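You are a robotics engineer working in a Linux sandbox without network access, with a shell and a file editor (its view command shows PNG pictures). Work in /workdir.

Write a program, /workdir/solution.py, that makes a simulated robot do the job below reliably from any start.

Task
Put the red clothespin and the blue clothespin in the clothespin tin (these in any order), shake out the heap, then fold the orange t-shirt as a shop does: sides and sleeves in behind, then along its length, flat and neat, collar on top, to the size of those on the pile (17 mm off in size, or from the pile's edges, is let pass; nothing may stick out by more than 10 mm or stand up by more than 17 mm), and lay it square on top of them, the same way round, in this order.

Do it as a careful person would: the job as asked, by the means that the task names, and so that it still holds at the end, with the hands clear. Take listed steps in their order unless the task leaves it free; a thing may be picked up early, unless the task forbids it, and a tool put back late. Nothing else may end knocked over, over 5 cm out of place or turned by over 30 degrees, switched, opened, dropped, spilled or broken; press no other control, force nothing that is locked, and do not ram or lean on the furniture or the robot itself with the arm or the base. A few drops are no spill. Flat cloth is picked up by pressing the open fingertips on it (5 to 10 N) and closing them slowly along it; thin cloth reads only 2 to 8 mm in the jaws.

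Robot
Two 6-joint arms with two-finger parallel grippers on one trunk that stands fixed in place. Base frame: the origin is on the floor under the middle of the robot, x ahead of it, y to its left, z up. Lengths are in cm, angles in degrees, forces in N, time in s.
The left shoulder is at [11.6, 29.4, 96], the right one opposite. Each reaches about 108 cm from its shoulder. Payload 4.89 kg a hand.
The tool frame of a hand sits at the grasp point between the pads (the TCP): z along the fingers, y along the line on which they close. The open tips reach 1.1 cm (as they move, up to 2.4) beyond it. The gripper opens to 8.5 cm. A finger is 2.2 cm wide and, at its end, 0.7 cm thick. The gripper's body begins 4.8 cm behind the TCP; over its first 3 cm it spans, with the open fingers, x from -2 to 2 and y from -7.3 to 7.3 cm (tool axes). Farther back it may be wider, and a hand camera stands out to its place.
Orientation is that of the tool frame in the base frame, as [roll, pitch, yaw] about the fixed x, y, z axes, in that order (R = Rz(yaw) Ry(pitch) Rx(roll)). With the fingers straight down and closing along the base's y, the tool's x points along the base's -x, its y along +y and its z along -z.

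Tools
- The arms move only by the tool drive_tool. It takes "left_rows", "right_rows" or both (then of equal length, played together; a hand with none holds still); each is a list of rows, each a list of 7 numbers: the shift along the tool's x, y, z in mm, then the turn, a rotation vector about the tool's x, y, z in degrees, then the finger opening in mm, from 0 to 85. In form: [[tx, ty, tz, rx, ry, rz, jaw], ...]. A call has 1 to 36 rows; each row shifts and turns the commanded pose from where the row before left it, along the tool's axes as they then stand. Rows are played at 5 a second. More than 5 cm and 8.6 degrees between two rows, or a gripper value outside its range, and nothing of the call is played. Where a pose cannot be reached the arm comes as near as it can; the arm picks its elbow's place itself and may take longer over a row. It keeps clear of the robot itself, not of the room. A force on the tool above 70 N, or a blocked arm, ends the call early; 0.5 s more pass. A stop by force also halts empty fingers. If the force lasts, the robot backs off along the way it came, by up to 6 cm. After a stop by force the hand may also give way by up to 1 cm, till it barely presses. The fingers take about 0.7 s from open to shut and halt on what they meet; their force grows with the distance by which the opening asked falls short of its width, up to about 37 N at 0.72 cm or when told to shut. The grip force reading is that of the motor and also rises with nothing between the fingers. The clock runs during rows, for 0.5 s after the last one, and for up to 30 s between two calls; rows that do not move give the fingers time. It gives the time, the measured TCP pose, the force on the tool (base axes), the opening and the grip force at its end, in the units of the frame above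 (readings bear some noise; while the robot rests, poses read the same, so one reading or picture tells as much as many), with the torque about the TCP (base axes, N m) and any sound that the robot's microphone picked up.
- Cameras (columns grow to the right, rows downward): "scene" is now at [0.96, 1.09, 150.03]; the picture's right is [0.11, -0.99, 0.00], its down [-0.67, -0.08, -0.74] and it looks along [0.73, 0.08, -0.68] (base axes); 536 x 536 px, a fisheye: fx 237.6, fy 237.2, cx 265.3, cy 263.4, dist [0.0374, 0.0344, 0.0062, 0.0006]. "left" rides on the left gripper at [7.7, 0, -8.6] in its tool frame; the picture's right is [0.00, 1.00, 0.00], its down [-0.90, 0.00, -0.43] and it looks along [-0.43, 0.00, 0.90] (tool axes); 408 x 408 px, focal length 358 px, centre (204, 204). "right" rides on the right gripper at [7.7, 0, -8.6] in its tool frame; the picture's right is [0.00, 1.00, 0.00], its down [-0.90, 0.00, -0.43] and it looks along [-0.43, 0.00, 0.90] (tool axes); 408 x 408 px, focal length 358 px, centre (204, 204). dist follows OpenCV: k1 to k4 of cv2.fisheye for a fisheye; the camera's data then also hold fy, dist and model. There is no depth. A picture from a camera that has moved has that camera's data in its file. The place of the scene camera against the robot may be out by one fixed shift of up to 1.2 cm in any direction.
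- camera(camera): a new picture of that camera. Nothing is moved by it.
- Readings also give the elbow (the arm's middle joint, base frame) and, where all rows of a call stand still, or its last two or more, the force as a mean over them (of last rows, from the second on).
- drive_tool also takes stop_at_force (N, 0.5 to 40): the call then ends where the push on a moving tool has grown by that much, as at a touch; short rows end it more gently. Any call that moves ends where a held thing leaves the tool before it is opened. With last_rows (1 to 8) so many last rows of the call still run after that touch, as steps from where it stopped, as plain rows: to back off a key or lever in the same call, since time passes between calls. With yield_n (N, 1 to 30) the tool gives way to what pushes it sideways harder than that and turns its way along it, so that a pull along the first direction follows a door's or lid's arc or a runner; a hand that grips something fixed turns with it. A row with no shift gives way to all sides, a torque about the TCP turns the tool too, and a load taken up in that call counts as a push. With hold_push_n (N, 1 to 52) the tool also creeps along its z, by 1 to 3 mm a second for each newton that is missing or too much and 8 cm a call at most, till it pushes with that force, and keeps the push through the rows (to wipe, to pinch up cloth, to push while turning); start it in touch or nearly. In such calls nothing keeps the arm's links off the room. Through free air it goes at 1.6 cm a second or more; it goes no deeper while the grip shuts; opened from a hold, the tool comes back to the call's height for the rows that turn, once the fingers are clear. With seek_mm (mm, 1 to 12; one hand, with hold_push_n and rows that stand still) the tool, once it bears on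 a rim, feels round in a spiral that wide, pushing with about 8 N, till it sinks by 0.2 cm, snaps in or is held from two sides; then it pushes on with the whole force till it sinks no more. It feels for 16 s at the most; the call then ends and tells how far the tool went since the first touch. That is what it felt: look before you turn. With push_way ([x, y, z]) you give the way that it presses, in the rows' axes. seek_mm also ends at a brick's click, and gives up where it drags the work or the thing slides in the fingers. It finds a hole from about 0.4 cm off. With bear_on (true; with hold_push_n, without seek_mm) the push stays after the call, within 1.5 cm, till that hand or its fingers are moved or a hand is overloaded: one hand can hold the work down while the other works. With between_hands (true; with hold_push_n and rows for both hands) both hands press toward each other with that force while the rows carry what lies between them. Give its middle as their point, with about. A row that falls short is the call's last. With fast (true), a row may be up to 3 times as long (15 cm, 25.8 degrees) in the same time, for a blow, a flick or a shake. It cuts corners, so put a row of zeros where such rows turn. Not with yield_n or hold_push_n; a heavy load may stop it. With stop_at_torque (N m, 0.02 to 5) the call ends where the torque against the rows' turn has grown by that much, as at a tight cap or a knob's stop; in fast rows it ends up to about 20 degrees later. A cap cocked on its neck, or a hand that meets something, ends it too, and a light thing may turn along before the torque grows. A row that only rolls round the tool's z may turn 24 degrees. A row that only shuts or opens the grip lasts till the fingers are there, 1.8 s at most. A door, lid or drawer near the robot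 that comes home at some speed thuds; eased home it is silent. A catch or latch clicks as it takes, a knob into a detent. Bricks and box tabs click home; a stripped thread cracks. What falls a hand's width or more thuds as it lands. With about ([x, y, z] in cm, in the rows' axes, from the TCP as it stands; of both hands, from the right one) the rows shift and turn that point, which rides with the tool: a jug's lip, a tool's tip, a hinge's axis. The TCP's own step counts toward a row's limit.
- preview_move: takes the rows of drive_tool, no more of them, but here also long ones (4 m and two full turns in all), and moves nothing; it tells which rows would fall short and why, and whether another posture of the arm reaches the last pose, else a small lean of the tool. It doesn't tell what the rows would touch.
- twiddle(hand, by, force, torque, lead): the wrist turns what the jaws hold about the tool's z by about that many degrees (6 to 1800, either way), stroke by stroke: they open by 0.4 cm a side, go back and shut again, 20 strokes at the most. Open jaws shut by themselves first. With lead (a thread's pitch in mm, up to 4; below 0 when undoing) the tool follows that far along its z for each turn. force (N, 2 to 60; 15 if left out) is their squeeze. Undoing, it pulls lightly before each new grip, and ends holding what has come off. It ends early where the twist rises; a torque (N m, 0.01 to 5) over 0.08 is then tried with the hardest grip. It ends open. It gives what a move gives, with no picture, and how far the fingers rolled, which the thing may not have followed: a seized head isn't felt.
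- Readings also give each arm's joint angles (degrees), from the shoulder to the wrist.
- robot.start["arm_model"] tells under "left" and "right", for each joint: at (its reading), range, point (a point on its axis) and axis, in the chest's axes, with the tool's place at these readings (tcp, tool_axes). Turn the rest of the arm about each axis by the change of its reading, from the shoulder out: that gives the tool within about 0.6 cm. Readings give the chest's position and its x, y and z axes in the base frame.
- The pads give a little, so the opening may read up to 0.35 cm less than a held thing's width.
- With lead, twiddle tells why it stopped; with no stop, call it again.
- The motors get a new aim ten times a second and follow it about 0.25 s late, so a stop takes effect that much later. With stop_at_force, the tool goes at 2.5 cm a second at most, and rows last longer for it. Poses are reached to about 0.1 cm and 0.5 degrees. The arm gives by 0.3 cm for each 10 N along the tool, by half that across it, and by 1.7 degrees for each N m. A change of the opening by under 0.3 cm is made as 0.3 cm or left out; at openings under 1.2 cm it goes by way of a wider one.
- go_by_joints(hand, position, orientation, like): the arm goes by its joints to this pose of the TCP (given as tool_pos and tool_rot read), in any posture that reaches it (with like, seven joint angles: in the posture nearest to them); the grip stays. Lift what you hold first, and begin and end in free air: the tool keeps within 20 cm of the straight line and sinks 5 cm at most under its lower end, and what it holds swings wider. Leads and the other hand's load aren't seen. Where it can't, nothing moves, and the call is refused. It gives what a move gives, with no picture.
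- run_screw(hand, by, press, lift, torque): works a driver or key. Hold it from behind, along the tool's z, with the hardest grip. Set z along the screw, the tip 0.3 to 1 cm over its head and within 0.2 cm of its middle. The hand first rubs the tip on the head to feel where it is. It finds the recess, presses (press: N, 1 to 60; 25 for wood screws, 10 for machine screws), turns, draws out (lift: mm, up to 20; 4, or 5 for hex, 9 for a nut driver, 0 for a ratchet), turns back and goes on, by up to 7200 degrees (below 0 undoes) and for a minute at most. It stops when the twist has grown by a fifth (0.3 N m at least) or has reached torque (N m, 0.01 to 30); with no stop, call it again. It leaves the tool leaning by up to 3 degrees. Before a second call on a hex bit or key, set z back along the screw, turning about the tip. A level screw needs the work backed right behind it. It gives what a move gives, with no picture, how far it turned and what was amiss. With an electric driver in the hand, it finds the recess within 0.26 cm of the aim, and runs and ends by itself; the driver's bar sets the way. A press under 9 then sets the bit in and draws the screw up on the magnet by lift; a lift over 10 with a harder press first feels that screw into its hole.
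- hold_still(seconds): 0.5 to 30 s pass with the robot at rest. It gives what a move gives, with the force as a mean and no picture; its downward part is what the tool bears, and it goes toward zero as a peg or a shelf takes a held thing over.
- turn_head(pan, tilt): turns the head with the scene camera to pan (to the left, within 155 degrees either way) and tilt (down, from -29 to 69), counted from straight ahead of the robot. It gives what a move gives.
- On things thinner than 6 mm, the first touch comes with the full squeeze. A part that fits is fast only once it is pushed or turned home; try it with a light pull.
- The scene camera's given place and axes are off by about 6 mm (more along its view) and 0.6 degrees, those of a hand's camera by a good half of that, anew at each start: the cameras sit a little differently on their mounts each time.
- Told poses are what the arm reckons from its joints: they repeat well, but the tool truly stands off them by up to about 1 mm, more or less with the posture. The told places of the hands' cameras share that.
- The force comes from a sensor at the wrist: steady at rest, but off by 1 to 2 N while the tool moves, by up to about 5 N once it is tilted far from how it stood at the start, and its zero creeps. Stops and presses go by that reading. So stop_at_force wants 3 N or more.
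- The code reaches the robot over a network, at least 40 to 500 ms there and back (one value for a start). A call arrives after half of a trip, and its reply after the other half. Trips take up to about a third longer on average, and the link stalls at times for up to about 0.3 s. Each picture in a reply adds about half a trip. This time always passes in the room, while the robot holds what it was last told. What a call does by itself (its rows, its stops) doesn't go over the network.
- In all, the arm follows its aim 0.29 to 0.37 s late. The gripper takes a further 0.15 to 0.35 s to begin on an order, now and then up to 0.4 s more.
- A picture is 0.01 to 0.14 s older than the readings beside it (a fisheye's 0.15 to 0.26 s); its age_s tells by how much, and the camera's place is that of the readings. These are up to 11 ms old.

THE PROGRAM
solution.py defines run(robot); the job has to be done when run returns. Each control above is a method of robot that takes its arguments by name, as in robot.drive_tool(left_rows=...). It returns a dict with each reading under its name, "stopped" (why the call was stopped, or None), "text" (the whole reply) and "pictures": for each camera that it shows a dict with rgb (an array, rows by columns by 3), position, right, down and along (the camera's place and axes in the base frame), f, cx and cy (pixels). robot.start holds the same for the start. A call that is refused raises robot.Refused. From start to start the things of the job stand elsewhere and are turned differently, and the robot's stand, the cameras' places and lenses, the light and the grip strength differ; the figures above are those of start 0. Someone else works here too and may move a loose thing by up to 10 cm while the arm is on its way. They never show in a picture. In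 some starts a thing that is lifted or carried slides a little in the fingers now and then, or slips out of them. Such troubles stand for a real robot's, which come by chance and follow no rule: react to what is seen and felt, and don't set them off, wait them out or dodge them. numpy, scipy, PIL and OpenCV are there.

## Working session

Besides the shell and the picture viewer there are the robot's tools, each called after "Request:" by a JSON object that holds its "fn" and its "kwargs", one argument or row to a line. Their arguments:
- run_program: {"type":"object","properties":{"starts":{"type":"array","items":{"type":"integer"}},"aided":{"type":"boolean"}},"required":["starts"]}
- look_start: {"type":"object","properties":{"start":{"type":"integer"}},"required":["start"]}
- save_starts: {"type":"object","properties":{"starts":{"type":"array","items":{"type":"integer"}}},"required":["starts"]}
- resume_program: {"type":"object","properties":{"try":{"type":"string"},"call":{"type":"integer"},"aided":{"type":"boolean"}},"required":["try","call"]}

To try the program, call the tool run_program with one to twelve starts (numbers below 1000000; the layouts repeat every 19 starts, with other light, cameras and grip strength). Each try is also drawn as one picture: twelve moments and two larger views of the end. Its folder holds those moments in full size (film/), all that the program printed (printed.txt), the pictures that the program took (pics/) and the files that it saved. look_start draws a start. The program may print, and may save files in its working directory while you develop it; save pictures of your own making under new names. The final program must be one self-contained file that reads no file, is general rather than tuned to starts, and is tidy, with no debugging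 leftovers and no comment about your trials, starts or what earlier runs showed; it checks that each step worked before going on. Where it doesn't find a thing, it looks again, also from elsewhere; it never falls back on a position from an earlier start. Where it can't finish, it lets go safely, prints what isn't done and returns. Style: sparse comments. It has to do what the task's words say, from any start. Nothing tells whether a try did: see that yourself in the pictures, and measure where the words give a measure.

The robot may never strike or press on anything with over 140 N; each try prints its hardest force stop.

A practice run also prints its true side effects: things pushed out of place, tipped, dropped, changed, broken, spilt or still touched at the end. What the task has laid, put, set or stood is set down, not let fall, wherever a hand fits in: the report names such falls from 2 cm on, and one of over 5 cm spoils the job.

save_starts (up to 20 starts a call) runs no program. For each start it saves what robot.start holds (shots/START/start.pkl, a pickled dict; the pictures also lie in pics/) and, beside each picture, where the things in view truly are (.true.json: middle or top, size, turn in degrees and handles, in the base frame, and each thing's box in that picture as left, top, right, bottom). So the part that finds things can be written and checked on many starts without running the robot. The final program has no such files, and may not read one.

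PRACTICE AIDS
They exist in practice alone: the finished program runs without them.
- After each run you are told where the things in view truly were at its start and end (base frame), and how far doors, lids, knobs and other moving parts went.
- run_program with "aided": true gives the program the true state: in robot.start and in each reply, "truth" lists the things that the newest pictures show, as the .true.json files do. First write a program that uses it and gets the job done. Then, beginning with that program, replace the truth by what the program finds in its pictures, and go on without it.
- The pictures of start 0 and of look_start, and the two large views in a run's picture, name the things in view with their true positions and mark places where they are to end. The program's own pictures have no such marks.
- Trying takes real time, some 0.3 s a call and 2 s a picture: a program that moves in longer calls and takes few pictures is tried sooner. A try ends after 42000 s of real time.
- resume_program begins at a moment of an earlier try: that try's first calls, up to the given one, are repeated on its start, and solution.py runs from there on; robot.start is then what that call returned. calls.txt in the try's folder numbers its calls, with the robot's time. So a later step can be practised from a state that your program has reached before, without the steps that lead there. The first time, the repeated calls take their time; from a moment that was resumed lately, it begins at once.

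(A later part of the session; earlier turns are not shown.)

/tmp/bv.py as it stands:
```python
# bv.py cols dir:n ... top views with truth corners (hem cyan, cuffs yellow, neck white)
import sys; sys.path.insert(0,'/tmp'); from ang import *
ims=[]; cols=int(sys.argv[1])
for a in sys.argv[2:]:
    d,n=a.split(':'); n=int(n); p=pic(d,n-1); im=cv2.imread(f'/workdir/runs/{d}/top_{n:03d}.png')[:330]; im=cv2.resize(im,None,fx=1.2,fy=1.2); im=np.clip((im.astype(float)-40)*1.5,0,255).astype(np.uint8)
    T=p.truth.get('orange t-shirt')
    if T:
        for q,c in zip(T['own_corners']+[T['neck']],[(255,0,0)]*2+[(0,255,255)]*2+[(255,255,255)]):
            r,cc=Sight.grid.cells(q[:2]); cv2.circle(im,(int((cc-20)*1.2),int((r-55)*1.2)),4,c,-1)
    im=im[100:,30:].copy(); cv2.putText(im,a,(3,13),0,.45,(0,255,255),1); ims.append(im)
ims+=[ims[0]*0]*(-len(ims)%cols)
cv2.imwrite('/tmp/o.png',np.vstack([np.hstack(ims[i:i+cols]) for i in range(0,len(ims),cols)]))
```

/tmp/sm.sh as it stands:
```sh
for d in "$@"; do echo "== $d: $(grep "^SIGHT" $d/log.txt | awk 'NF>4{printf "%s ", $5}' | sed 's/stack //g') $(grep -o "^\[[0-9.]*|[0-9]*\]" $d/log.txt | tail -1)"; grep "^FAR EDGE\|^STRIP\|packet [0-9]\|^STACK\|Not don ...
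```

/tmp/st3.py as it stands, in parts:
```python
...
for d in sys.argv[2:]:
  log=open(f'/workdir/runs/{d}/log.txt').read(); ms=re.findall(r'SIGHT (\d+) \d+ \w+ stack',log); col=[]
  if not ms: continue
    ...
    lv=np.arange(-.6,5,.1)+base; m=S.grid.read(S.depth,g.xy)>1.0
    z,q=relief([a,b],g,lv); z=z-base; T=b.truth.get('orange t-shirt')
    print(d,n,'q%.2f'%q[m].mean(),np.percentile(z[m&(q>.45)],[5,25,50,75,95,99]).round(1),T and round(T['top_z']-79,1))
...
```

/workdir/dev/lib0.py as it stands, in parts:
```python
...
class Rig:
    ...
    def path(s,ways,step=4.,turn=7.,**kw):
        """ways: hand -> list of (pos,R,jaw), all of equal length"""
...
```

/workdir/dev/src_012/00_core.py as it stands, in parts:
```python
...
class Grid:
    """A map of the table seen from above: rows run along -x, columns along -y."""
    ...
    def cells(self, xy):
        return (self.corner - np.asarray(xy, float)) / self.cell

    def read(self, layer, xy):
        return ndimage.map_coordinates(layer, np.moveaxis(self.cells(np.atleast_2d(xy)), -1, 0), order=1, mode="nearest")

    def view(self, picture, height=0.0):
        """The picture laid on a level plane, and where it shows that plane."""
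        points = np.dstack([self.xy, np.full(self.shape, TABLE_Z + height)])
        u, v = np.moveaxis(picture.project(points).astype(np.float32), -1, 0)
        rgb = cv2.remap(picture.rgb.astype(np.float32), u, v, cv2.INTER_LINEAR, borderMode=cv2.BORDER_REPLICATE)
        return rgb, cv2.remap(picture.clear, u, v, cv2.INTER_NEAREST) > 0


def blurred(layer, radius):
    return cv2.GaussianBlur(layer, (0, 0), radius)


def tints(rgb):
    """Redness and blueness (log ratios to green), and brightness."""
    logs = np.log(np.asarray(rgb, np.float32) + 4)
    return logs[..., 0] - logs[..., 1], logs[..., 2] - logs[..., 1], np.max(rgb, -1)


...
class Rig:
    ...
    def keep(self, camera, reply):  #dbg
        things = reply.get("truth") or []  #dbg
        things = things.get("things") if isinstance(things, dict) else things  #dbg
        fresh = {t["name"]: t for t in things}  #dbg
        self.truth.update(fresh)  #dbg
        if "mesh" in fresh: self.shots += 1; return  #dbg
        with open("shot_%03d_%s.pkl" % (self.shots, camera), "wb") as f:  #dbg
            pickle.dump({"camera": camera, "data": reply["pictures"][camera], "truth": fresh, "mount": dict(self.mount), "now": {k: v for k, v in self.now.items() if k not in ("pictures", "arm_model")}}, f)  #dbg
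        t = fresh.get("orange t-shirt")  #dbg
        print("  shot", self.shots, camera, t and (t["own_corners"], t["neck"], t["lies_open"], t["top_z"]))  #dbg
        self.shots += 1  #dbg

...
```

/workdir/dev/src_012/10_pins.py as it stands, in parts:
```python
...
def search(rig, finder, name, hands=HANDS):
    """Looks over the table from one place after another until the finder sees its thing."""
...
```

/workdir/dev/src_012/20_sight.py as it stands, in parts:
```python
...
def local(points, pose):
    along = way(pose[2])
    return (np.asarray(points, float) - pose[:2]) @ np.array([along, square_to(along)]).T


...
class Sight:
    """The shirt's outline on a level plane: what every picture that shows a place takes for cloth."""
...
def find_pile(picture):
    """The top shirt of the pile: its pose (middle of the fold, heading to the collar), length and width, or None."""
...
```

```bash
cd /workdir/runs; bash /tmp/sm.sh 012_*
```

```text
== 012_start43: line line spread spread side side smooth smooth smooth smooth side smooth smooth side  [425.0|8567]
Not done: folding the t-shirt onto the pile (the t-shirt did not come to lie open)
== 012_start44: line line side spread spread spread side  [368.1|8363]
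Taking hold anew: the cloth is not in the fingers
Not done: folding the t-shirt onto the pile (the t-shirt did not come to lie open)
== 012_start45: line line spread spread side side side fold fold length packet  [625.5|11083]
Taking hold anew: the cloth slipped from the fingers
FAR EDGE off [-1.2, 1.0] [ 84.3 -11.3  91.2]
STRIP [ 85.3 -12.   94.6] 44.163 17.929 [([0.021, 8.056]), ([-0.026, -7.765])]
SIGHT 57 350 True packet 21.8 x 18.1
TAKE 0 34 -6 52 5.266
STACK [22.8 18.5] [22.6 18.8] [-0.1 -0.3] 1.1 [[-0.3, -0.6], [0.0, -0.3], [-0.2, -0.2], [0.2, 0.1]] out 0.4 hump 0.8 top 81.9
Beginning the t-shirt anew: clear test
Beginning the t-shirt anew: the t-shirt did not come to lie open
Beginning the t-shirt anew: the t-shirt did not come to lie open
Beginning the t-shirt anew: the t-shirt did not come to lie open
Beginning the t-shirt anew: the t-shirt did not come to lie open
Beginning the t-shirt anew: the t-shirt did not come to lie open
Beginning the t-shirt anew: the t-shirt did not come to lie open
Not done: folding the t-shirt onto the pile (the t-shirt did not come to lie open)
== 012_start46: line line spread spread side side spread side fold fold length packet  [539.6|10723]
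Taking hold anew: no clear way for the arms
FAR EDGE off [-1.7, 0.5] [ 83.8 -11.7  90.5]
STRIP [ 85.4 -12.6  94.6] 43.597 18.632 [([0.022, 8.446]), ([-0.028, -8.088])]
SIGHT 62 353 True packet 21.0 x 18.5
TAKE 0 34 -6 52 5.225
STACK [23.1 18.9] [22.6 18.8] [0.  0.1] 0.7 [[-0.3, -0.0], [-0.1, -0.0], [0.1, 0.3], [0.4, 0.3]] out 0.2 hump 0.9 top 82.0
== 012_start47:  [115.0|394]
Not done: folding the t-shirt onto the pile (the pile is not in view)
== 012_start48: line line spread spread side side fold fold length packet  [570.2|10372]
  stopped: stopped in row 8 (left hand): the held thing left the tool; the commanded pose is now the measured one
  stopped: stopped in row 9 (left hand): the held thing left the tool; the commanded pose is now the measured one
Taking hold anew: the cloth slipped from the fingers
FAR EDGE off [-0.3, 0.6] [ 84.9 -10.9  90.6]
STRIP [ 84.8 -11.4  91.5] 42.608 19.385 [([0.045, 8.035]), ([-0.048, -7.84 ])]
SIGHT 54 357 True packet 20.8 x 19.0
TAKE 0 34 -6 52 5.225
STACK [23.5 19.2] [22.8 19. ] [-0.2  0.1] 2.2 [[-1.0, -0.2], [-0.3, -0.4], [-0.2, 0.7], [0.5, 0.5]] out 0.1 hump 1.2 top 82.1
Beginning the t-shirt anew: clear test
Beginning the t-shirt anew: the t-shirt did not come to lie open
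Beginning the t-shirt anew: the t-shirt did not come to lie open
Beginning the t-shirt anew: the t-shirt did not come to lie open
Beginning the t-shirt anew: the t-shirt did not come to lie open
Beginning the t-shirt anew: the t-shirt did not come to lie open
Beginning the t-shirt anew: the t-shirt did not come to lie open
Not done: folding the t-shirt onto the pile (the t-shirt did not come to lie open)
== 012_start49: line line spread spread spread line spread side smooth smooth smooth  [395.9|8587]
Not done: folding the t-shirt onto the pile (the t-shirt did not come to lie open)
== 012_start50: line line spread side smooth side spread side  [358.6|8499]
Taking hold anew: the cloth slipped from the fingers
Not done: folding the t-shirt onto the pile (the t-shirt did not come to lie open)
== 012_start51: line line spread side side side side  [356.6|8297]
Not done: folding the t-shirt onto the pile (the t-shirt did not come to lie open)
== 012_start52: line line spread side side smooth smooth smooth fold fold length packet  [464.9|9497]
FAR EDGE off [0.2, 1.9] [ 85.6 -17.   91.6]
STRIP [ 84.6 -18.1  93.7] 43.707 18.766 [([0.02 , 8.328]), ([-0.018, -8.624])]
SIGHT 58 382 True packet 22.3 x 19.2
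TAKE 6 30 -9 52 5.874
STACK [23.6 21.1] [22.5 18.7] [0.6 0.2] 1.1 [[-0.1, 1.3], [0.3, -1.2], [1.0, 1.7], [1.4, -0.8]] out 0.2 hump 0.9 top 82.4
Not done: folding the t-shirt onto the pile (the t-shirt is not folded to size)
== 012_start53: line line spread spread side side fold fold length packet  [468.8|9658]
FAR EDGE off [-0.4, 1.3] [ 85.1 -11.2  93.6]
STRIP [ 86.3 -11.6  96.6] 43.145 20.185 [([0.057, 7.886]), ([-0.062, -6.762])]
SIGHT 54 366 True packet 21.3 x 20.4
TAKE 0 34 -6 52 4.638
STACK [23.8 19.9] [22.6 18.9] [0.4 0.3] 2.7 [[-0.6, 0.2], [0.3, -0.7], [0.5, 1.3], [1.4, 0.4]] out 0.2 hump 1.6 top 82.8
== 012_start54: line line spread spread side side fold fold length packet  [500.3|9734]
Taking hold anew: the cloth slipped from the fingers
FAR EDGE off [-0.7, 0.9] [ 84.2 -10.7  90.3]
STRIP [ 84.9 -11.7  93.7] 43.977 18.490 [([0.031, 8.211]), ([-0.03 , -8.104])]
SIGHT 54 359 True packet 21.2 x 18.6
TAKE 0 34 -6 52 5.412
STACK [22.7 18. ] [22.6 18.9] [-0.   0.2] 1.4 [[-0.3, -0.6], [0.2, 0.4], [-0.2, 0.0], [0.2, 0.9]] out 0.2 hump 1.0 top 82.3
```

```bash
cd /workdir/runs; grep -v "drive\|jaws" 012_start47/log.txt | tail -14 | cut -c1-120; python3 - <<'EOF'
import sys; sys.path.insert(0,'/tmp'); from ang import *
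d='012_start47'; n=len(glob.glob(d+'/shot_*')); ims=[]
for k in range(n-8,n):
    p=pic(d,k); ims.append(p.rgb[...,::-1]); f=find_pile(p)
    g=Grid(); rgb,seen=g.view(p,3.4); r,b,l=tints(blurred(rgb,.7)); m=(np.linalg.norm(g.xy-(79.6,-41.9),axis=-1)<8)&seen
    print(k,f and (f[0].round(1),round(f[1],1),round(f[2],1)),m.sum() and (np.percentile(r[m],[10,50,90]).round(2),np.percentile(b[m],[10,50,90]).round(2),np.percentile((b-r)[m],[10,50,90]).round(2),np.median(rgb[m],0)))
cv2.imwrite('/tmp/o.png',cv2.resize(np.vstack([np.hstack(ims[:4]),np.hstack(ims[4:])]),None,fx=.7,fy=.7))
EOF
```

```text
TIN [88.28 44.08] {'blue': array([89.54192186, 44.00147835])}
  shot 19 left ([[78.7, 5.0, 74.2], [80.0, -4.1, 74.2], [82.4, -7.3, 74.1], [81.8, 10.9, 74.1]], [94.0, -1.9, 74.2], 0.2
  shot 20 left ([[78.7, 5.0, 74.2], [80.0, -4.1, 74.2], [82.4, -7.3, 74.1], [81.8, 10.9, 74.1]], [94.0, -1.9, 74.2], 0.2
  shot 21 left ([[78.7, 5.0, 74.2], [80.0, -4.1, 74.2], [82.4, -7.3, 74.1], [81.8, 10.9, 74.1]], [94.0, -1.9, 74.2], 0.2
  stopped: stopped in row 14 (left hand): the force on the tool changed by as much as was asked; the commanded pose now 
  shot 22 left ([[78.7, 5.0, 74.2], [80.0, -4.1, 74.2], [82.4, -7.3, 74.1], [81.8, 10.9, 74.1]], [94.0, -1.9, 74.2], 0.2
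  shot 23 left ([[78.7, 5.0, 74.2], [80.0, -4.1, 74.2], [82.4, -7.3, 74.1], [81.8, 10.9, 74.1]], [94.0, -1.9, 74.2], 0.2
TIN [88.28 44.08] {'blue': array([89.81297071, 44.03807531]), 'red': array([87.05102703, 43.80572973])}
  shot 24 right ([[78.7, 5.0, 74.2], [80.0, -4.1, 74.2], [82.4, -7.3, 74.1], [81.8, 10.9, 74.1]], [94.0, -1.9, 74.2], 0.
  shot 25 right ([[78.7, 5.0, 74.2], [80.0, -4.1, 74.2], [82.4, -7.3, 74.1], [81.8, 10.9, 74.1]], [94.0, -1.9, 74.2], 0.
  shot 26 right ([[78.7, 5.0, 74.2], [80.0, -4.1, 74.2], [82.4, -7.3, 74.1], [81.8, 10.9, 74.1]], [94.0, -1.9, 74.2], 0.
  shot 27 right ([[78.7, 5.0, 74.2], [80.0, -4.1, 74.2], [82.4, -7.3, 74.1], [81.8, 10.9, 74.1]], [94.0, -1.9, 74.2], 0.
  shot 28 right ([[78.7, 5.0, 74.2], [80.0, -4.1, 74.2], [82.4, -7.3, 74.1], [81.8, 10.9, 74.1]], [94.0, -1.9, 74.2], 0.
Not done: folding the t-shirt onto the pile (the pile is not in view)
21 None 0
22 None 0
23 None 0
24 None (array([-0.13, -0.1 ,  0.12]), array([0.03, 0.19, 0.21]), array([-0.09,  0.29,  0.34]), array([ 88.83594, 100.61963, 124.     ], dtype=float32))
25 None (array([-0.14, -0.11,  0.13]), array([0.03, 0.19, 0.21]), array([-0.1 ,  0.3 ,  0.35]), array([ 87.72949 , 100.262695, 123.93457 ], dtype=float32))
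26 None (array([-0.12,  0.03,  0.14]), array([0.01, 0.1 , 0.2 ]), array([-0.12,  0.06,  0.32]), array([86.625   , 86.984375, 99.8125  ], dtype=float32))
27 None (array([-0.11, -0.08,  0.12]), array([0.02, 0.18, 0.2 ]), array([-0.1 ,  0.25,  0.31]), array([ 94.413086, 105.0625  , 128.1875  ], dtype=float32))
28 None (array([-0.14, -0.11,  0.11]), array([0.05, 0.2 , 0.21]), array([-0.07,  0.31,  0.35]), array([ 89.      , 101.515625, 125.125   ], dtype=float32))
```

View /tmp/o.png

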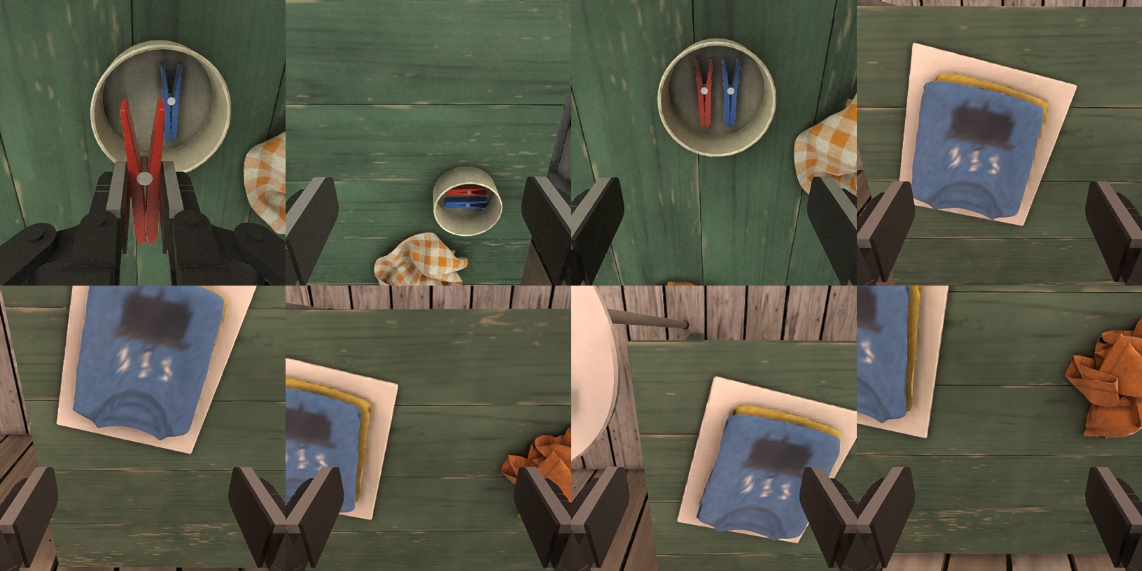

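```bash
cd /workdir/runs; ls ../shots | tr '\n' ' '; cat > /tmp/col.py <<'EOF'
import sys,os; sys.path.insert(0,'/tmp'); from ang import *
seen_=set(); rows=[]
for d in sorted(os.listdir('.'),reverse=True):
    k=int(d.split('start')[1])
    if k in seen_ or not os.path.exists(d+'/log.txt'): continue
    log=open(d+'/log.txt').read()
    if 'calib' not in log or 'TIN' not in log: continue
    seen_.add(k); g=Grid(cell=.4); t='%2d'%k; row=[k]
    for c in (0,1):
        v=np.vstack([(lambda r,s:blurred(r,1)[s])(*g.view(pic(d,n))) for n in (c,c+2,c+4)]); m=np.median(v,0); r,b,l=tints(v); t+=' | table %5.2f %5.2f %3.0f'%(np.median(r),np.median(b),np.median(l)); row+=[np.median(r),np.median(b),np.median(l)]
    m=re.search(r'shot (\d+) right[^\n]*\n(?:[^\n]*\n){0,6}?PILE',log)
    n=int(m[1]) if m else 24 if k==47 else None
    if n:
        p=pic(d,n); T=p.truth.get('folded blue t-shirt')
        if T:
            rgb,s=g.view(p,4.5); r,b,l=tints(rgb); uv=local(g.xy,np.r_[T['centre'][:2],T['yaw']+90]); mm=s&(np.abs(uv[...,0]-6)<2)&(np.abs(uv[...,1])<7)
            t+=' | pile %5.2f %5.2f  b-r %.2f rel %.2f'%(np.median(r[mm]),np.median(b[mm]),np.median((b-r)[mm]),np.median((b-r)[mm])-row[5]+row[4])
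            w=s&(l>np.percentile(l[s],98)); t+=' | board %5.2f %5.2f %3.0f'%(np.median(r[w]),np.median(b[w]),np.median(l[w]))
    print(t); rows.append(row)
rows=np.array(rows); print(rows.mean(0).round(3),rows.std(0).round(3))
EOF
python3 /tmp/col.py
```

```text
0 1 10 11 12 13 14 15 16 17 18 19 2 3 4 5 6 7 8 9 54 | table -0.19 -0.31  57 | table -0.17 -0.19  78 | pile -0.27  0.26  b-r 0.54 rel 0.57 | board  0.05 -0.08 191
53 | table -0.30 -0.11  74 | table -0.23 -0.14  96 | pile -0.31  0.31  b-r 0.62 rel 0.53 | board -0.01 -0.03 207
52 | table -0.16 -0.17  67 | table -0.14 -0.22  81 | pile -0.23  0.24  b-r 0.47 rel 0.55 | board  0.08 -0.10 244
51 | table -0.16 -0.18  73 | table -0.20 -0.17  86 | pile -0.27  0.27  b-r 0.54 rel 0.52 | board  0.03 -0.06 196
50 | table -0.17 -0.20  85 | table -0.17 -0.20 103 | pile -0.27  0.25  b-r 0.52 rel 0.54 | board  0.02 -0.08 237
49 | table -0.23 -0.16  67 | table -0.23 -0.15  82 | pile -0.34  0.31  b-r 0.65 rel 0.57 | board -0.01 -0.03 211
48 | table -0.24 -0.13  93 | table -0.23 -0.11 104 | pile -0.33  0.33  b-r 0.67 rel 0.55 | board -0.02  0.00 236
47 | table -0.17 -0.26  91 | table -0.02 -0.27  89 | pile -0.11  0.19  b-r 0.30 rel 0.55 | board  0.19 -0.15 246
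46 | table -0.19 -0.15 102 | table -0.20 -0.20  69 | pile -0.28  0.25  b-r 0.53 rel 0.54 | board  0.03 -0.09 178
45 | table -0.13 -0.22 102 | table -0.17 -0.18  95 | pile -0.24  0.26  b-r 0.50 rel 0.51 | board  0.04 -0.07 218
44 | table -0.15 -0.19  79 | table -0.19 -0.21  81 | pile -0.26  0.23  b-r 0.50 rel 0.52 | board  0.03 -0.09 197
43 | table -0.19 -0.15  68 | table -0.22 -0.15  75 | pile -0.29  0.29  b-r 0.59 rel 0.52 | board  0.01 -0.04 171
42 | table -0.28 -0.12  85 | table -0.22 -0.17  84 | pile -0.30  0.29  b-r 0.59 rel 0.54 | board  0.00 -0.04 201
41 | table -0.23 -0.11  90 | table -0.19 -0.13  89 | pile -0.27  0.32  b-r 0.60 rel 0.53 | board  0.03 -0.02 207
40 | table -0.24 -0.18 105 | table -0.17 -0.22  99 | pile -0.27  0.24  b-r 0.51 rel 0.56 | board  0.04 -0.10 229
39 | table -0.17 -0.22  74 | table -0.15 -0.22  90 | pile -0.25  0.23  b-r 0.49 rel 0.55 | board  0.06 -0.11 240
38 | table -0.26 -0.24  79 | table -0.32 -0.14  86 | pile -0.40  0.33  b-r 0.73 rel 0.54 | board -0.08 -0.01 224
37 | table -0.23 -0.11  74 | table -0.16 -0.14  91 | pile -0.27  0.32  b-r 0.58 rel 0.56 | board  0.04 -0.03 241
36 | table -0.18 -0.15  84 | table -0.18 -0.18  92 | pile -0.28  0.28  b-r 0.56 rel 0.57 | board  0.03 -0.07 211
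35 | table -0.21 -0.21  70 | table -0.21 -0.19  91 | pile -0.32  0.27  b-r 0.59 rel 0.56 | board  0.01 -0.07 219
34 | table -0.20 -0.22  83 | table -0.22 -0.21 104 | pile -0.29  0.23  b-r 0.53 rel 0.52 | board -0.00 -0.09 223
33 | table -0.21 -0.16  78 | table -0.21 -0.17  83 | pile -0.30  0.29  b-r 0.59 rel 0.56 | board  0.02 -0.05 209
32 | table -0.22 -0.15 102 | table -0.21 -0.16  93 | pile -0.29  0.28  b-r 0.57 rel 0.53 | board  0.01 -0.05 215
31 | table -0.22 -0.14  78 | table -0.23 -0.13  99 | pile -0.33  0.32  b-r 0.66 rel 0.55 | board -0.02 -0.02 215
30 | table -0.19 -0.18  90 | table -0.13 -0.22  88 | pile -0.23  0.24  b-r 0.47 rel 0.56 | board  0.08 -0.10 220
29 | table -0.22 -0.18  84 | table -0.20 -0.14  98 | pile -0.31  0.31  b-r 0.61 rel 0.56 | board  0.01 -0.03 212
28 | table -0.16 -0.19  67 | table -0.20 -0.18  88 | pile -0.30  0.28  b-r 0.58 rel 0.56 | board  0.01 -0.07 185
27 | table -0.24 -0.19  94 | table -0.23 -0.20  99 | pile -0.32  0.25  b-r 0.57 rel 0.54 | board -0.01 -0.08 207
26 | table -0.12 -0.24  91 | table -0.13 -0.19 105 | pile -0.20  0.25  b-r 0.46 rel 0.51 | board  0.07 -0.07 234
25 | table -0.15 -0.21  75 | table -0.14 -0.22  85 | pile -0.22  0.22  b-r 0.44 rel 0.52 | board  0.07 -0.10 210
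24 | table -0.25 -0.14  87 | table -0.22 -0.16  98 | pile -0.30  0.29  b-r 0.58 rel 0.53 | board  0.00 -0.04 228
23 | table -0.17 -0.15  79 | table -0.18 -0.15  90 | pile -0.26  0.31  b-r 0.57 rel 0.54 | board  0.04 -0.03 195
22 | table -0.21 -0.21  79 | table -0.20 -0.21  93 | pile -0.27  0.24  b-r 0.51 rel 0.52 | board  0.02 -0.08 242
21 | table -0.23 -0.12  70 | table -0.25 -0.09  80 | pile -0.36  0.37  b-r 0.73 rel 0.57 | board -0.03  0.02 197
20 | table -0.22 -0.18  64 | table -0.21 -0.19  71 | pile -0.32  0.27  b-r 0.59 rel 0.57 | board  0.01 -0.07 169
19 | table -0.11 -0.22  98 | table -0.20 -0.17 102 | pile -0.29  0.27  b-r 0.57 rel 0.54 | board  0.01 -0.06 205
 9 | table -0.25 -0.08 108 | table -0.20 -0.19  95 | pile -0.29  0.26  b-r 0.56 rel 0.56 | board  0.02 -0.07 218
 8 | table -0.20 -0.18  72 | table -0.24 -0.17  75 | pile -0.33  0.27  b-r 0.60 rel 0.53 | board -0.01 -0.06 178
 7 | table -0.17 -0.16 100 | table -0.22 -0.18 116 | pile -0.29  0.26  b-r 0.55 rel 0.51 | board -0.00 -0.06 248
18 | table -0.12 -0.25  93 | table -0.18 -0.22  90
17 | table -0.22 -0.17  97 | table -0.22 -0.17 100 | pile -0.33  0.28  b-r 0.61 rel 0.57 | board -0.00 -0.05 214
16 | table -0.19 -0.17  74 | table -0.13 -0.22  89 | pile -0.23  0.24  b-r 0.47 rel 0.56 | board  0.06 -0.10 254
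15 | table -0.25 -0.18 105 | table -0.13 -0.25  96 | pile -0.20  0.19  b-r 0.39 rel 0.51 | board  0.08 -0.12 252
14 | table -0.20 -0.16  73 | table -0.15 -0.19  75 | pile -0.25  0.27  b-r 0.52 rel 0.56 | board  0.07 -0.07 191
13 | table -0.20 -0.20  89 | table -0.23 -0.15  86 | pile -0.31  0.29  b-r 0.61 rel 0.53 | board -0.01 -0.04 192
12 | table -0.19 -0.18  75 | table -0.18 -0.21  87 | pile -0.26  0.25  b-r 0.51 rel 0.54 | board  0.05 -0.09 224
11 | table -0.15 -0.24  82 | table -0.17 -0.24  91
10 | table -0.14 -0.24  98 | table -0.27 -0.14 114
[30.5   -0.198 -0.18  83.411 -0.192 -0.182 90.638] [13.853  0.042  0.046 12.428  0.047  0.036 10.1  ]
```

```bash
cd /workdir/runs; for d in 012_*; do echo "$d: $(grep -E '^SIGHT .* (line|spread|side|smooth|fold -1)$|^SPAN|^LAID|Taking hold|CROSSED' $d/log.txt | sed -E 's/^SIGHT ([0-9]+) ([0-9]+) (True|False) (.*)/|\1:\4(\2)/; s/^SPAN ([0-9]+).*/s\1/; s/^LAID (True|False) .* (True|False)/up=\1,\2/; s/Taking hold anew: (.{22}).*/FAIL/' | tr '\n' ' ')"; done; python3 /tmp/bv.py 4 012_start43:{28,30,32,35,38,46,49,53} 012_start44:{28,31,33,35,37,39} 012_start49:{28,30}
```

```text
012_start43: |24:line(275) |26:line(574) |28:spread(535) s41 |30:spread(518) s35 |32:side(903) CROSSED 116 s41 |34:side(1010) s34 up=False,False |37:smooth(1182) |39:smooth(1211) |41:smooth(1216) |43:smooth(1224) |45:side(1225) s34 up=False,False |48:smooth(1188) |50:smooth(1205) |52:side(1211) s34 up=False,True 
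012_start44: |24:line(272) |26:line(483) |28:side(683) CROSSED 179 FAIL |30:spread(533) s41 |32:spread(776) s37 |34:spread(856) s46 |36:side(605) s38 up=False,False 
012_start45: |24:line(269) |26:line(454) |28:spread(478) FAIL |30:spread(556) s48 |32:side(872) CROSSED 121 s31 up=True,True |35:side(1344) s34 up=True,True |38:side(1405) s33 up=False,False |41:fold -1(1402) 
012_start46: |24:line(272) |26:line(411) |28:spread(526) s43 |30:spread(832) s38 |32:side(1041) s34 up=False,False |35:side(1217) FAIL |37:spread(1219) s48 |39:side(935) CROSSED 117 s34 up=False,False |42:fold -1(1381) 
012_start47: 
012_start48: |24:line(249) |26:line(351) |28:spread(548) FAIL |30:spread(539) s46 |32:side(1054) s30 up=True,True |35:side(1054) s32 up=False,False |38:fold -1(1329) 
012_start49: |24:line(253) |26:line(637) |28:spread(524) s44 |30:spread(648) s31 |32:spread(931) s42 |34:line(722) |36:spread(478) s49 |38:side(880) s31 up=False,False |41:smooth(1178) |43:smooth(1230) |45:smooth(1243) 
012_start50: |24:line(260) |26:line(493) |28:spread(567) s44 |30:side(788) CROSSED 109 s29 up=False,False |33:smooth(1248) |35:side(1271) FAIL |37:spread(541) s43 |39:side(942) s32 up=True,True 
012_start51: |24:line(267) |26:line(385) |28:spread(543) s47 |30:side(966) CROSSED 117 s31 up=False,False |33:side(1094) s28 up=False,False |36:side(1116) s31 up=False,True |39:side(1294) s35 up=True,True 
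012_start52: |24:line(267) |26:line(367) |28:spread(535) s48 |30:side(793) CROSSED 117 s28 up=False,False |33:side(1023) s32 up=False,False |36:smooth(1168) |38:smooth(1241) |40:smooth(1271) |42:fold -1(1282) 
012_start53: |24:line(250) |26:line(523) |28:spread(553) s44 |30:spread(734) s37 |32:side(943) s32 up=True,True |35:side(1073) s33 up=False,False |38:fold -1(1338) 
012_start54: |24:line(273) |26:line(428) |28:spread(439) FAIL |30:spread(551) s48 |32:side(918) s32 up=True,True |35:side(1412) s33 up=False,False |38:fold -1(1402) [ WARN:0@0.548] global loadsave.cpp:275 findDecoder imread_('/workdir/runs/012_start43/top_035.png'): can't open/read file: check file path/integrity
Traceback (most recent call last):
  File "/tmp/bv.py", line 5, in <module>
    d,n=a.split(':'); n=int(n); p=pic(d,n-1); im=cv2.imread(f'/workdir/runs/{d}/top_{n:03d}.png')[:330]; im=cv2.resize(im,None,fx=1.2,fy=1.2); im=np.clip((im.astype(float)-40)*1.5,0,255).astype(np.uint8)
                                                 ~~~~~~~~~~~~~~~~~~~~~~~~~~~~~~~~~~~~~~~~~~~~~~~~^^^^^^
TypeError: 'NoneType' object is not subscriptable
```

```bash
cd /workdir/runs; python3 /tmp/bv.py 3 012_start43:{37,45,52} 012_start49:{41,45} 012_start46:35 012_start50:{33,35} 012_start51:{33,36} 012_start52:{36,42}; grep "flat?\|lacks\|place?" 012_start43/log.txt 012_start49/log.txt 012_start50/log.txt 012_start52/log.txt 012_start46/log.txt| cut -c10-150
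```

```text
43/log.txt:   place? [ 75.9 -14.4  96. ] [-0.2 -4. ] 0.8 4.48 False
43/log.txt:   lacks [ 75.9 -14.4  96. ] {1: [-4.2, 1.8], -1: [0.0, -0.0]}
43/log.txt:   lacks [ 75.9 -16.7  99.6] {1: [-2.9, 1.6], -1: [0.0, -0.6]}
43/log.txt:   lacks [ 78.3 -17.  103.9] {1: [-0.7, 1.4], -1: [0.0, -2.9]}
43/log.txt:   lacks [ 78.1 -17.2 103.3] {1: [-2.2, 1.3], -1: [0.0, -1.3]}
43/log.txt:   lacks [ 77.8 -17.3 102.7] {1: [-2.5, 1.6], -1: [0.0, -0.9]}
43/log.txt:   flat? [ 77.8 -17.3 102.7] neck 1.0 body 1.44 5.94 sleeve 3.3 1.0
43/log.txt:   place? [ 72.8 -10.9  86.6] [ 0.  -0.4] 0.8 0.56 False
43/log.txt:   lacks [ 72.8 -10.9  86.6] {1: [-1.7, 0.7], -1: [0.0, -0.0]}
43/log.txt:   lacks [ 74.2 -12.9  87.9] {1: [-1.0, 0.0], -1: [-0.2, -1.8]}
43/log.txt:   lacks [ 75.  -13.4  88.3] {1: [-1.1, 0.0], -1: [0.0, -1.7]}
43/log.txt:   flat? [ 75.  -13.4  88.3] neck 3.3 body 1.38 3.41 sleeve -1.4 1.25
49/log.txt:   place? [ 75.9 -12.2 100. ] [-1.6 -2. ] 0.8 0.04000000000000001 False
49/log.txt:   lacks [ 75.9 -12.2 100. ] {1: [-4.3, 2.0], -1: [-2.7, -2.7]}
49/log.txt:   lacks [ 75.3 -11.6  98.8] {1: [-1.9, 2.3], -1: [-0.3, -2.1]}
49/log.txt:   lacks [ 75.  -11.8  98.6] {1: [-1.7, 2.5], -1: [-0.0, -1.8]}
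49/log.txt:   lacks [ 74.6 -11.9  98. ] {1: [-2.1, 2.4], -1: [0.0, -1.2]}
49/log.txt:   flat? [ 74.6 -11.9  98. ] neck 1.1 body 0.99 5.90 sleeve 3.6 1.0
50/log.txt:   place? [ 81.3 -12.3 102.5] [ 3.  -2.2] 0.85 0.24000000000000005 False
50/log.txt:   lacks [ 81.3 -12.3 102.5] {1: [-0.2, 0.0], -1: [-0.0, -3.5]}
50/log.txt:   lacks [ 84.3 -12.6 106.5] {1: [-0.3, 0.0], -1: [0.0, -2.7]}
50/log.txt:   flat? [ 84.3 -12.6 106.5] neck 3.7 body 0.88 3.07 sleeve -0.6 1.0
52/log.txt:   place? [ 79.9 -13.7  98.3] [ 3.  -3.4] 0.69 0.0 False
52/log.txt:   place? [ 74.  -13.6  96.4] [-2.2 -3.3] 0.79 2.3200000000000003 False
52/log.txt:   lacks [ 74.  -13.6  96.4] {1: [-0.0, 3.5], -1: [-0.1, -0.0]}
52/log.txt:   lacks [ 75.2 -16.3 100.5] {1: [-2.2, 0.3], -1: [-0.2, -0.7]}
52/log.txt:   lacks [ 75.1 -17.2 100.4] {1: [-0.2, 0.3], -1: [0.0, -1.3]}
52/log.txt:   lacks [ 75.5 -17.7 100.7] {1: [-0.4, 0.8], -1: [0.0, -0.6]}
52/log.txt:   flat? [ 75.5 -17.7 100.7] neck 1.1 body 0.59 1.15 sleeve 3.6 1.25
46/log.txt:   place? [ 60.4  16.3 343.7] [5.6 1.2] 0.82 0.24000000000000005 True
46/log.txt:   place? [ 77.1 -10.7  91.6] [ 2.5 -0.3] 0.94 0.0 False
46/log.txt:   lacks [ 77.1 -10.7  91.6] {1: [-0.5, 0.8], -1: [-0.2, -0.0]}
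46/log.txt:   flat? [ 77.1 -10.7  91.6] neck 1.3 body 0.41 1.34 sleeve 3.3 1.5
```

View /tmp/o.png

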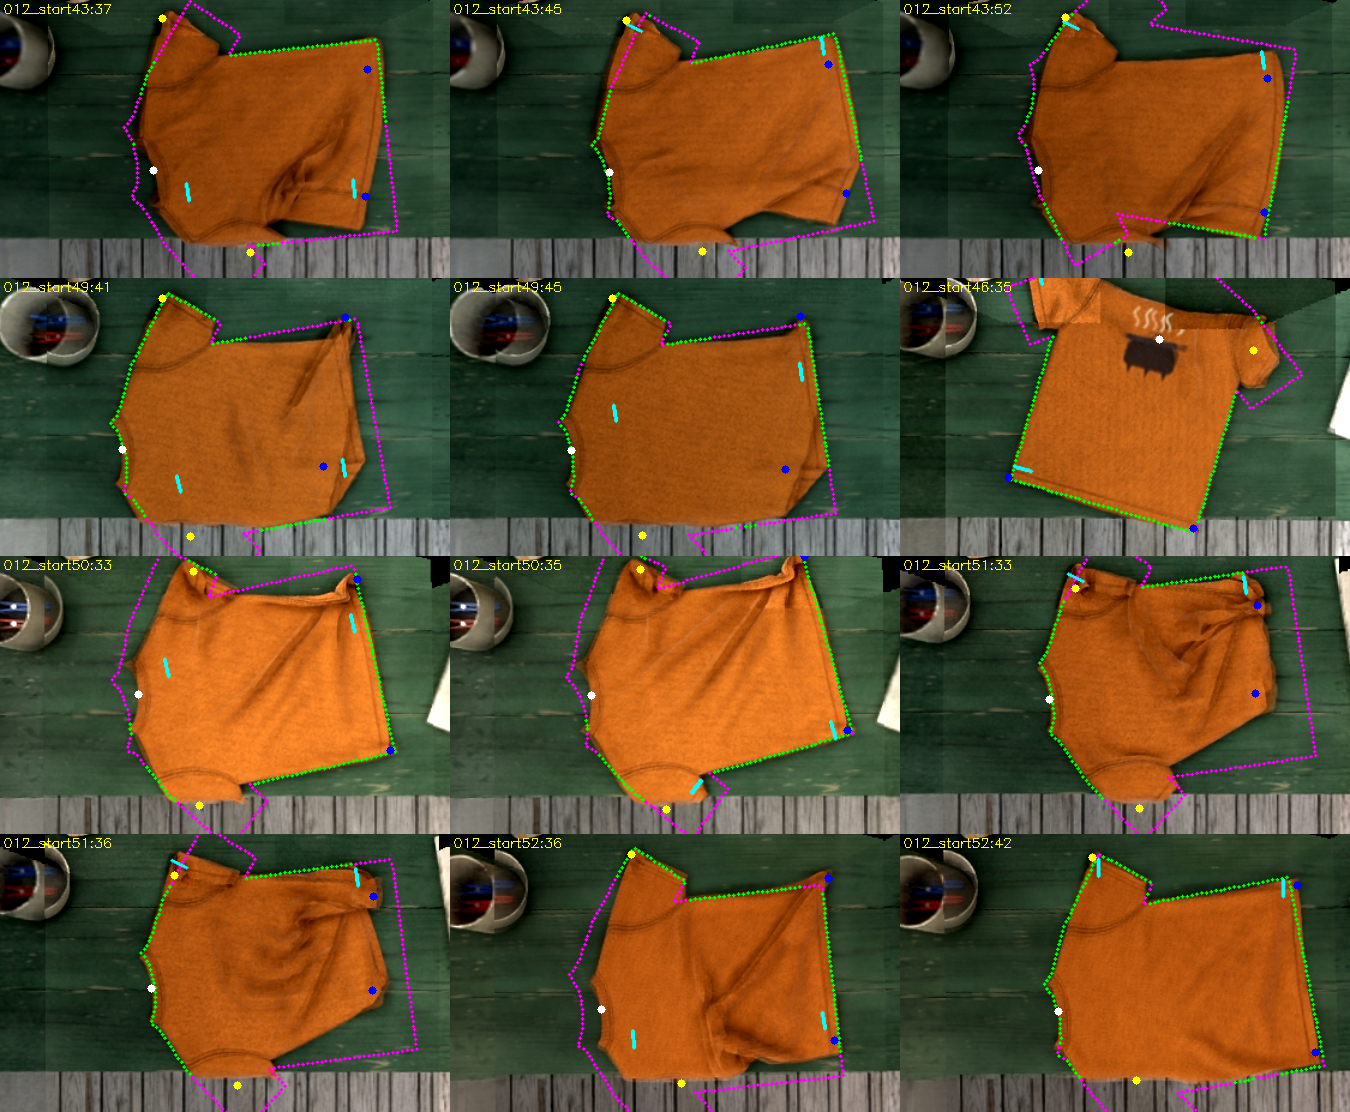

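```bash
cd /workdir/runs; cat /tmp/st3.py; cat > /tmp/sheet.py <<'EOF'
import sys; sys.path.insert(0,'/tmp'); from ang import *
rows=[]
for d in sys.argv[1:]:
    log=open(f'/workdir/runs/{d}/log.txt').read(); ims=[]
    for tag in ('fold -1','fold 1','length','packet','stack'):
        m=re.findall(r'SIGHT (\d+) \d+ \w+ '+tag,log)
        if not m: ims.append(np.zeros((260,260,3),np.uint8)); continue
        n=int(m[0]); a,b=pic(d,n-2),pic(d,n-1); lev={'stack':6.8,'packet':1.5}.get(tag,.5); s=Sight([a,b],lev); half=15 if tag in('stack','packet') else 26
        g=Grid(np.repeat(s.middle,2)+(-half,half+.01,-half,half+.01),half/130); im=np.clip(g.view(b if tag in ('stack','length') else a,lev)[0],0,255)[:260,:260]; im=np.clip(im*200/np.percentile(im[...,0],90),0,255).astype(np.uint8)[...,::-1].copy()
        T=b.truth.get('orange t-shirt')
        if T:
            for q,c in zip(T['own_corners']+[T['neck']],[(255,0,0)]*2+[(0,255,255)]*2+[(255,255,255)]): cv2.circle(im,tuple(int(v) for v in g.cells(q[:2])[::-1]),3,c,-1)
        cv2.putText(im,d[-2:]+' '+tag,(3,12),0,.45,(0,255,255)); ims.append(im)
    rows.append(np.hstack(ims))
cv2.imwrite('/tmp/o.png',np.vstack(rows))
EOF
python3 /tmp/sheet.py 012_start{46,48,52,53,54}
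```

```text
# relief of stacks in the pile's frame: st3.py which dirs...
exec(open('/tmp/st.py').read().split('out=[]')[0])
sys.path.insert(0,'/tmp'); from ang import pic; import re
out=[]
for d in sys.argv[2:]:
  log=open(f'/workdir/runs/{d}/log.txt').read(); ms=re.findall(r'SIGHT (\d+) \d+ \w+ stack',log); col=[]
  if not ms: continue
  for w in map(int,sys.argv[1].split(',')):
    n=int(ms[min(w,len(ms)-1)]); a,b=pic(d,n-2),pic(d,n-1); base=5.0
    S=Sight([a,b],base+.5); c=S.middle; g=Grid((c[0]-14.5,c[0]+14.5,c[1]-13.5,c[1]+13.5),.1401)
    lv=np.arange(-.6,5,.1)+base; m=S.grid.read(S.depth,g.xy)>1.0
    z,q=relief([a,b],g,lv); z=z-base; T=b.truth.get('orange t-shirt')
    print(d,n,'q%.2f'%q[m].mean(),np.percentile(z[m&(q>.45)],[5,25,50,75,95,99]).round(1),T and round(T['top_z']-79,1))
    im=cv2.applyColorMap(np.clip(z/4.5*255,0,255).astype(np.uint8),cv2.COLORMAP_TURBO); im[(q<.4)|~m]=0
    if not col: col.append(g.view(a,base+2)[0][...,::-1].astype(np.uint8)[:205,:190].copy()); cv2.putText(col[0],d[-7:],(3,13),0,.45,(0,255,255),1)
    col.append(im[:205,:190])
  out.append(np.vstack(col))
cv2.imwrite('/tmp/o.png',np.hstack(out))
```

View /tmp/o.png

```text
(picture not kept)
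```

```bash
cd /workdir/runs; grep -h "^HUMP" 012_start{45,46,48,52,53,54}/log.txt | uniq; python3 - <<'EOF'
import re
for d in ('012_start51',):
    last=None; notes=[]
    out=[]
    for l in open(d+'/log.txt'):
        m=re.match(r'\[([\d.]+)\|(\d+)\] +(drive(\d+)|jaws)(.*?) (left|right)',l)
        if m:
            t,w=float(m[1]),int(m[2])
            if last and t!=last[0]: out.append((t,t-last[0],w-last[1],m[4],m[5].strip()[:22],' '.join(notes))); notes=[]
            last=(t,w)
        elif l.startswith(('  shot','SIGHT','CROSS','SPAN','MISS')): notes.append('shot' if 'shot' in l else l.split()[-1][:7] if 'SIGHT' in l else l[:5])
    for o in out:
        if 95<o[0]<300: print('%.0f dt%.1f real%d rows%s %s %s'%o)
EOF
```

```text
HUMP 6455 [2.  2.4 2.7 2.9 2.9]
HUMP 7143 [1.8 2.4 2.9 3.  3. ]
HUMP 7691 [1.5 2.3 2.7 3.2 3.2]
HUMP 9457 [1.4 2.4 2.9 2.9 5.4]
HUMP 6467 [1.7 2.3 3.2 3.5 3.6]
HUMP 6577 [2.1 2.6 3.2 3.3 3.5]
98 dt3.4 real10 rows11  shot
102 dt4.3 real14 rows12  shot shot True line
104 dt1.7 real73 rows4  
112 dt8.4 real874 rows8  
116 dt3.5 real289 rows13  
118 dt2.7 real148 rows9 {'fast': True} 
123 dt4.5 real224 rows18  
125 dt1.9 real101 rows2  
128 dt3.8 real78 rows14  
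134 dt5.8 real13 rows21  shot shot True line
136 dt1.7 real19 rows4  
144 dt8.1 real164 rows8  
148 dt3.7 real74 rows13  
150 dt2.7 real47 rows9 {'fast': True} 
155 dt4.5 real96 rows18  
157 dt1.9 real43 rows2  
162 dt5.5 real32 rows23  
166 dt3.7 real11 rows9  shot shot True spread
168 dt1.7 real25 rows4  
176 dt8.2 real282 rows8  
179 dt3.4 real106 rows12  
182 dt2.3 real71 rows13 {'stop_at_force': 3} 
184 dt2.7 real85 rows9 {'fast': True} SPAN 
188 dt3.4 real113 rows12  
189 dt1.6 real57 rows2  
193 dt3.4 real38 rows11  
198 dt5.6 real17 rows19  shot shot True side CROSS
200 dt1.7 real26 rows4  
204 dt3.9 real215 rows8  
207 dt2.7 real84 rows9  
210 dt3.3 real140 rows11  
212 dt1.7 real91 rows4  
216 dt3.9 real269 rows8  
219 dt3.9 real236 rows15  
222 dt2.3 real90 rows28 {'stop_at_force': 3} 
224 dt2.7 real96 rows9 {'fast': True} SPAN 
230 dt5.5 real199 rows23  
233 dt3.3 real141 rows10  shot
237 dt3.8 real53 rows14  
243 dt5.6 real19 rows11  shot shot True side
244 dt1.7 real45 rows4  
253 dt9.1 real506 rows8  
257 dt3.5 real111 rows13  
259 dt1.9 real92 rows30 {'stop_at_force': 3} 
262 dt2.7 real151 rows9 {'fast': True} SPAN 
267 dt5.5 real291 rows23  
270 dt3.4 real145 rows10  shot
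274 dt3.5 real39 rows13  
278 dt4.6 real16 rows11  shot shot True side
280 dt1.7 real47 rows4  
293 dt12.6 real498 rows8  
296 dt3.3 real130 rows12  
298 dt2.1 real72 rows27 {'stop_at_force': 3} 
```

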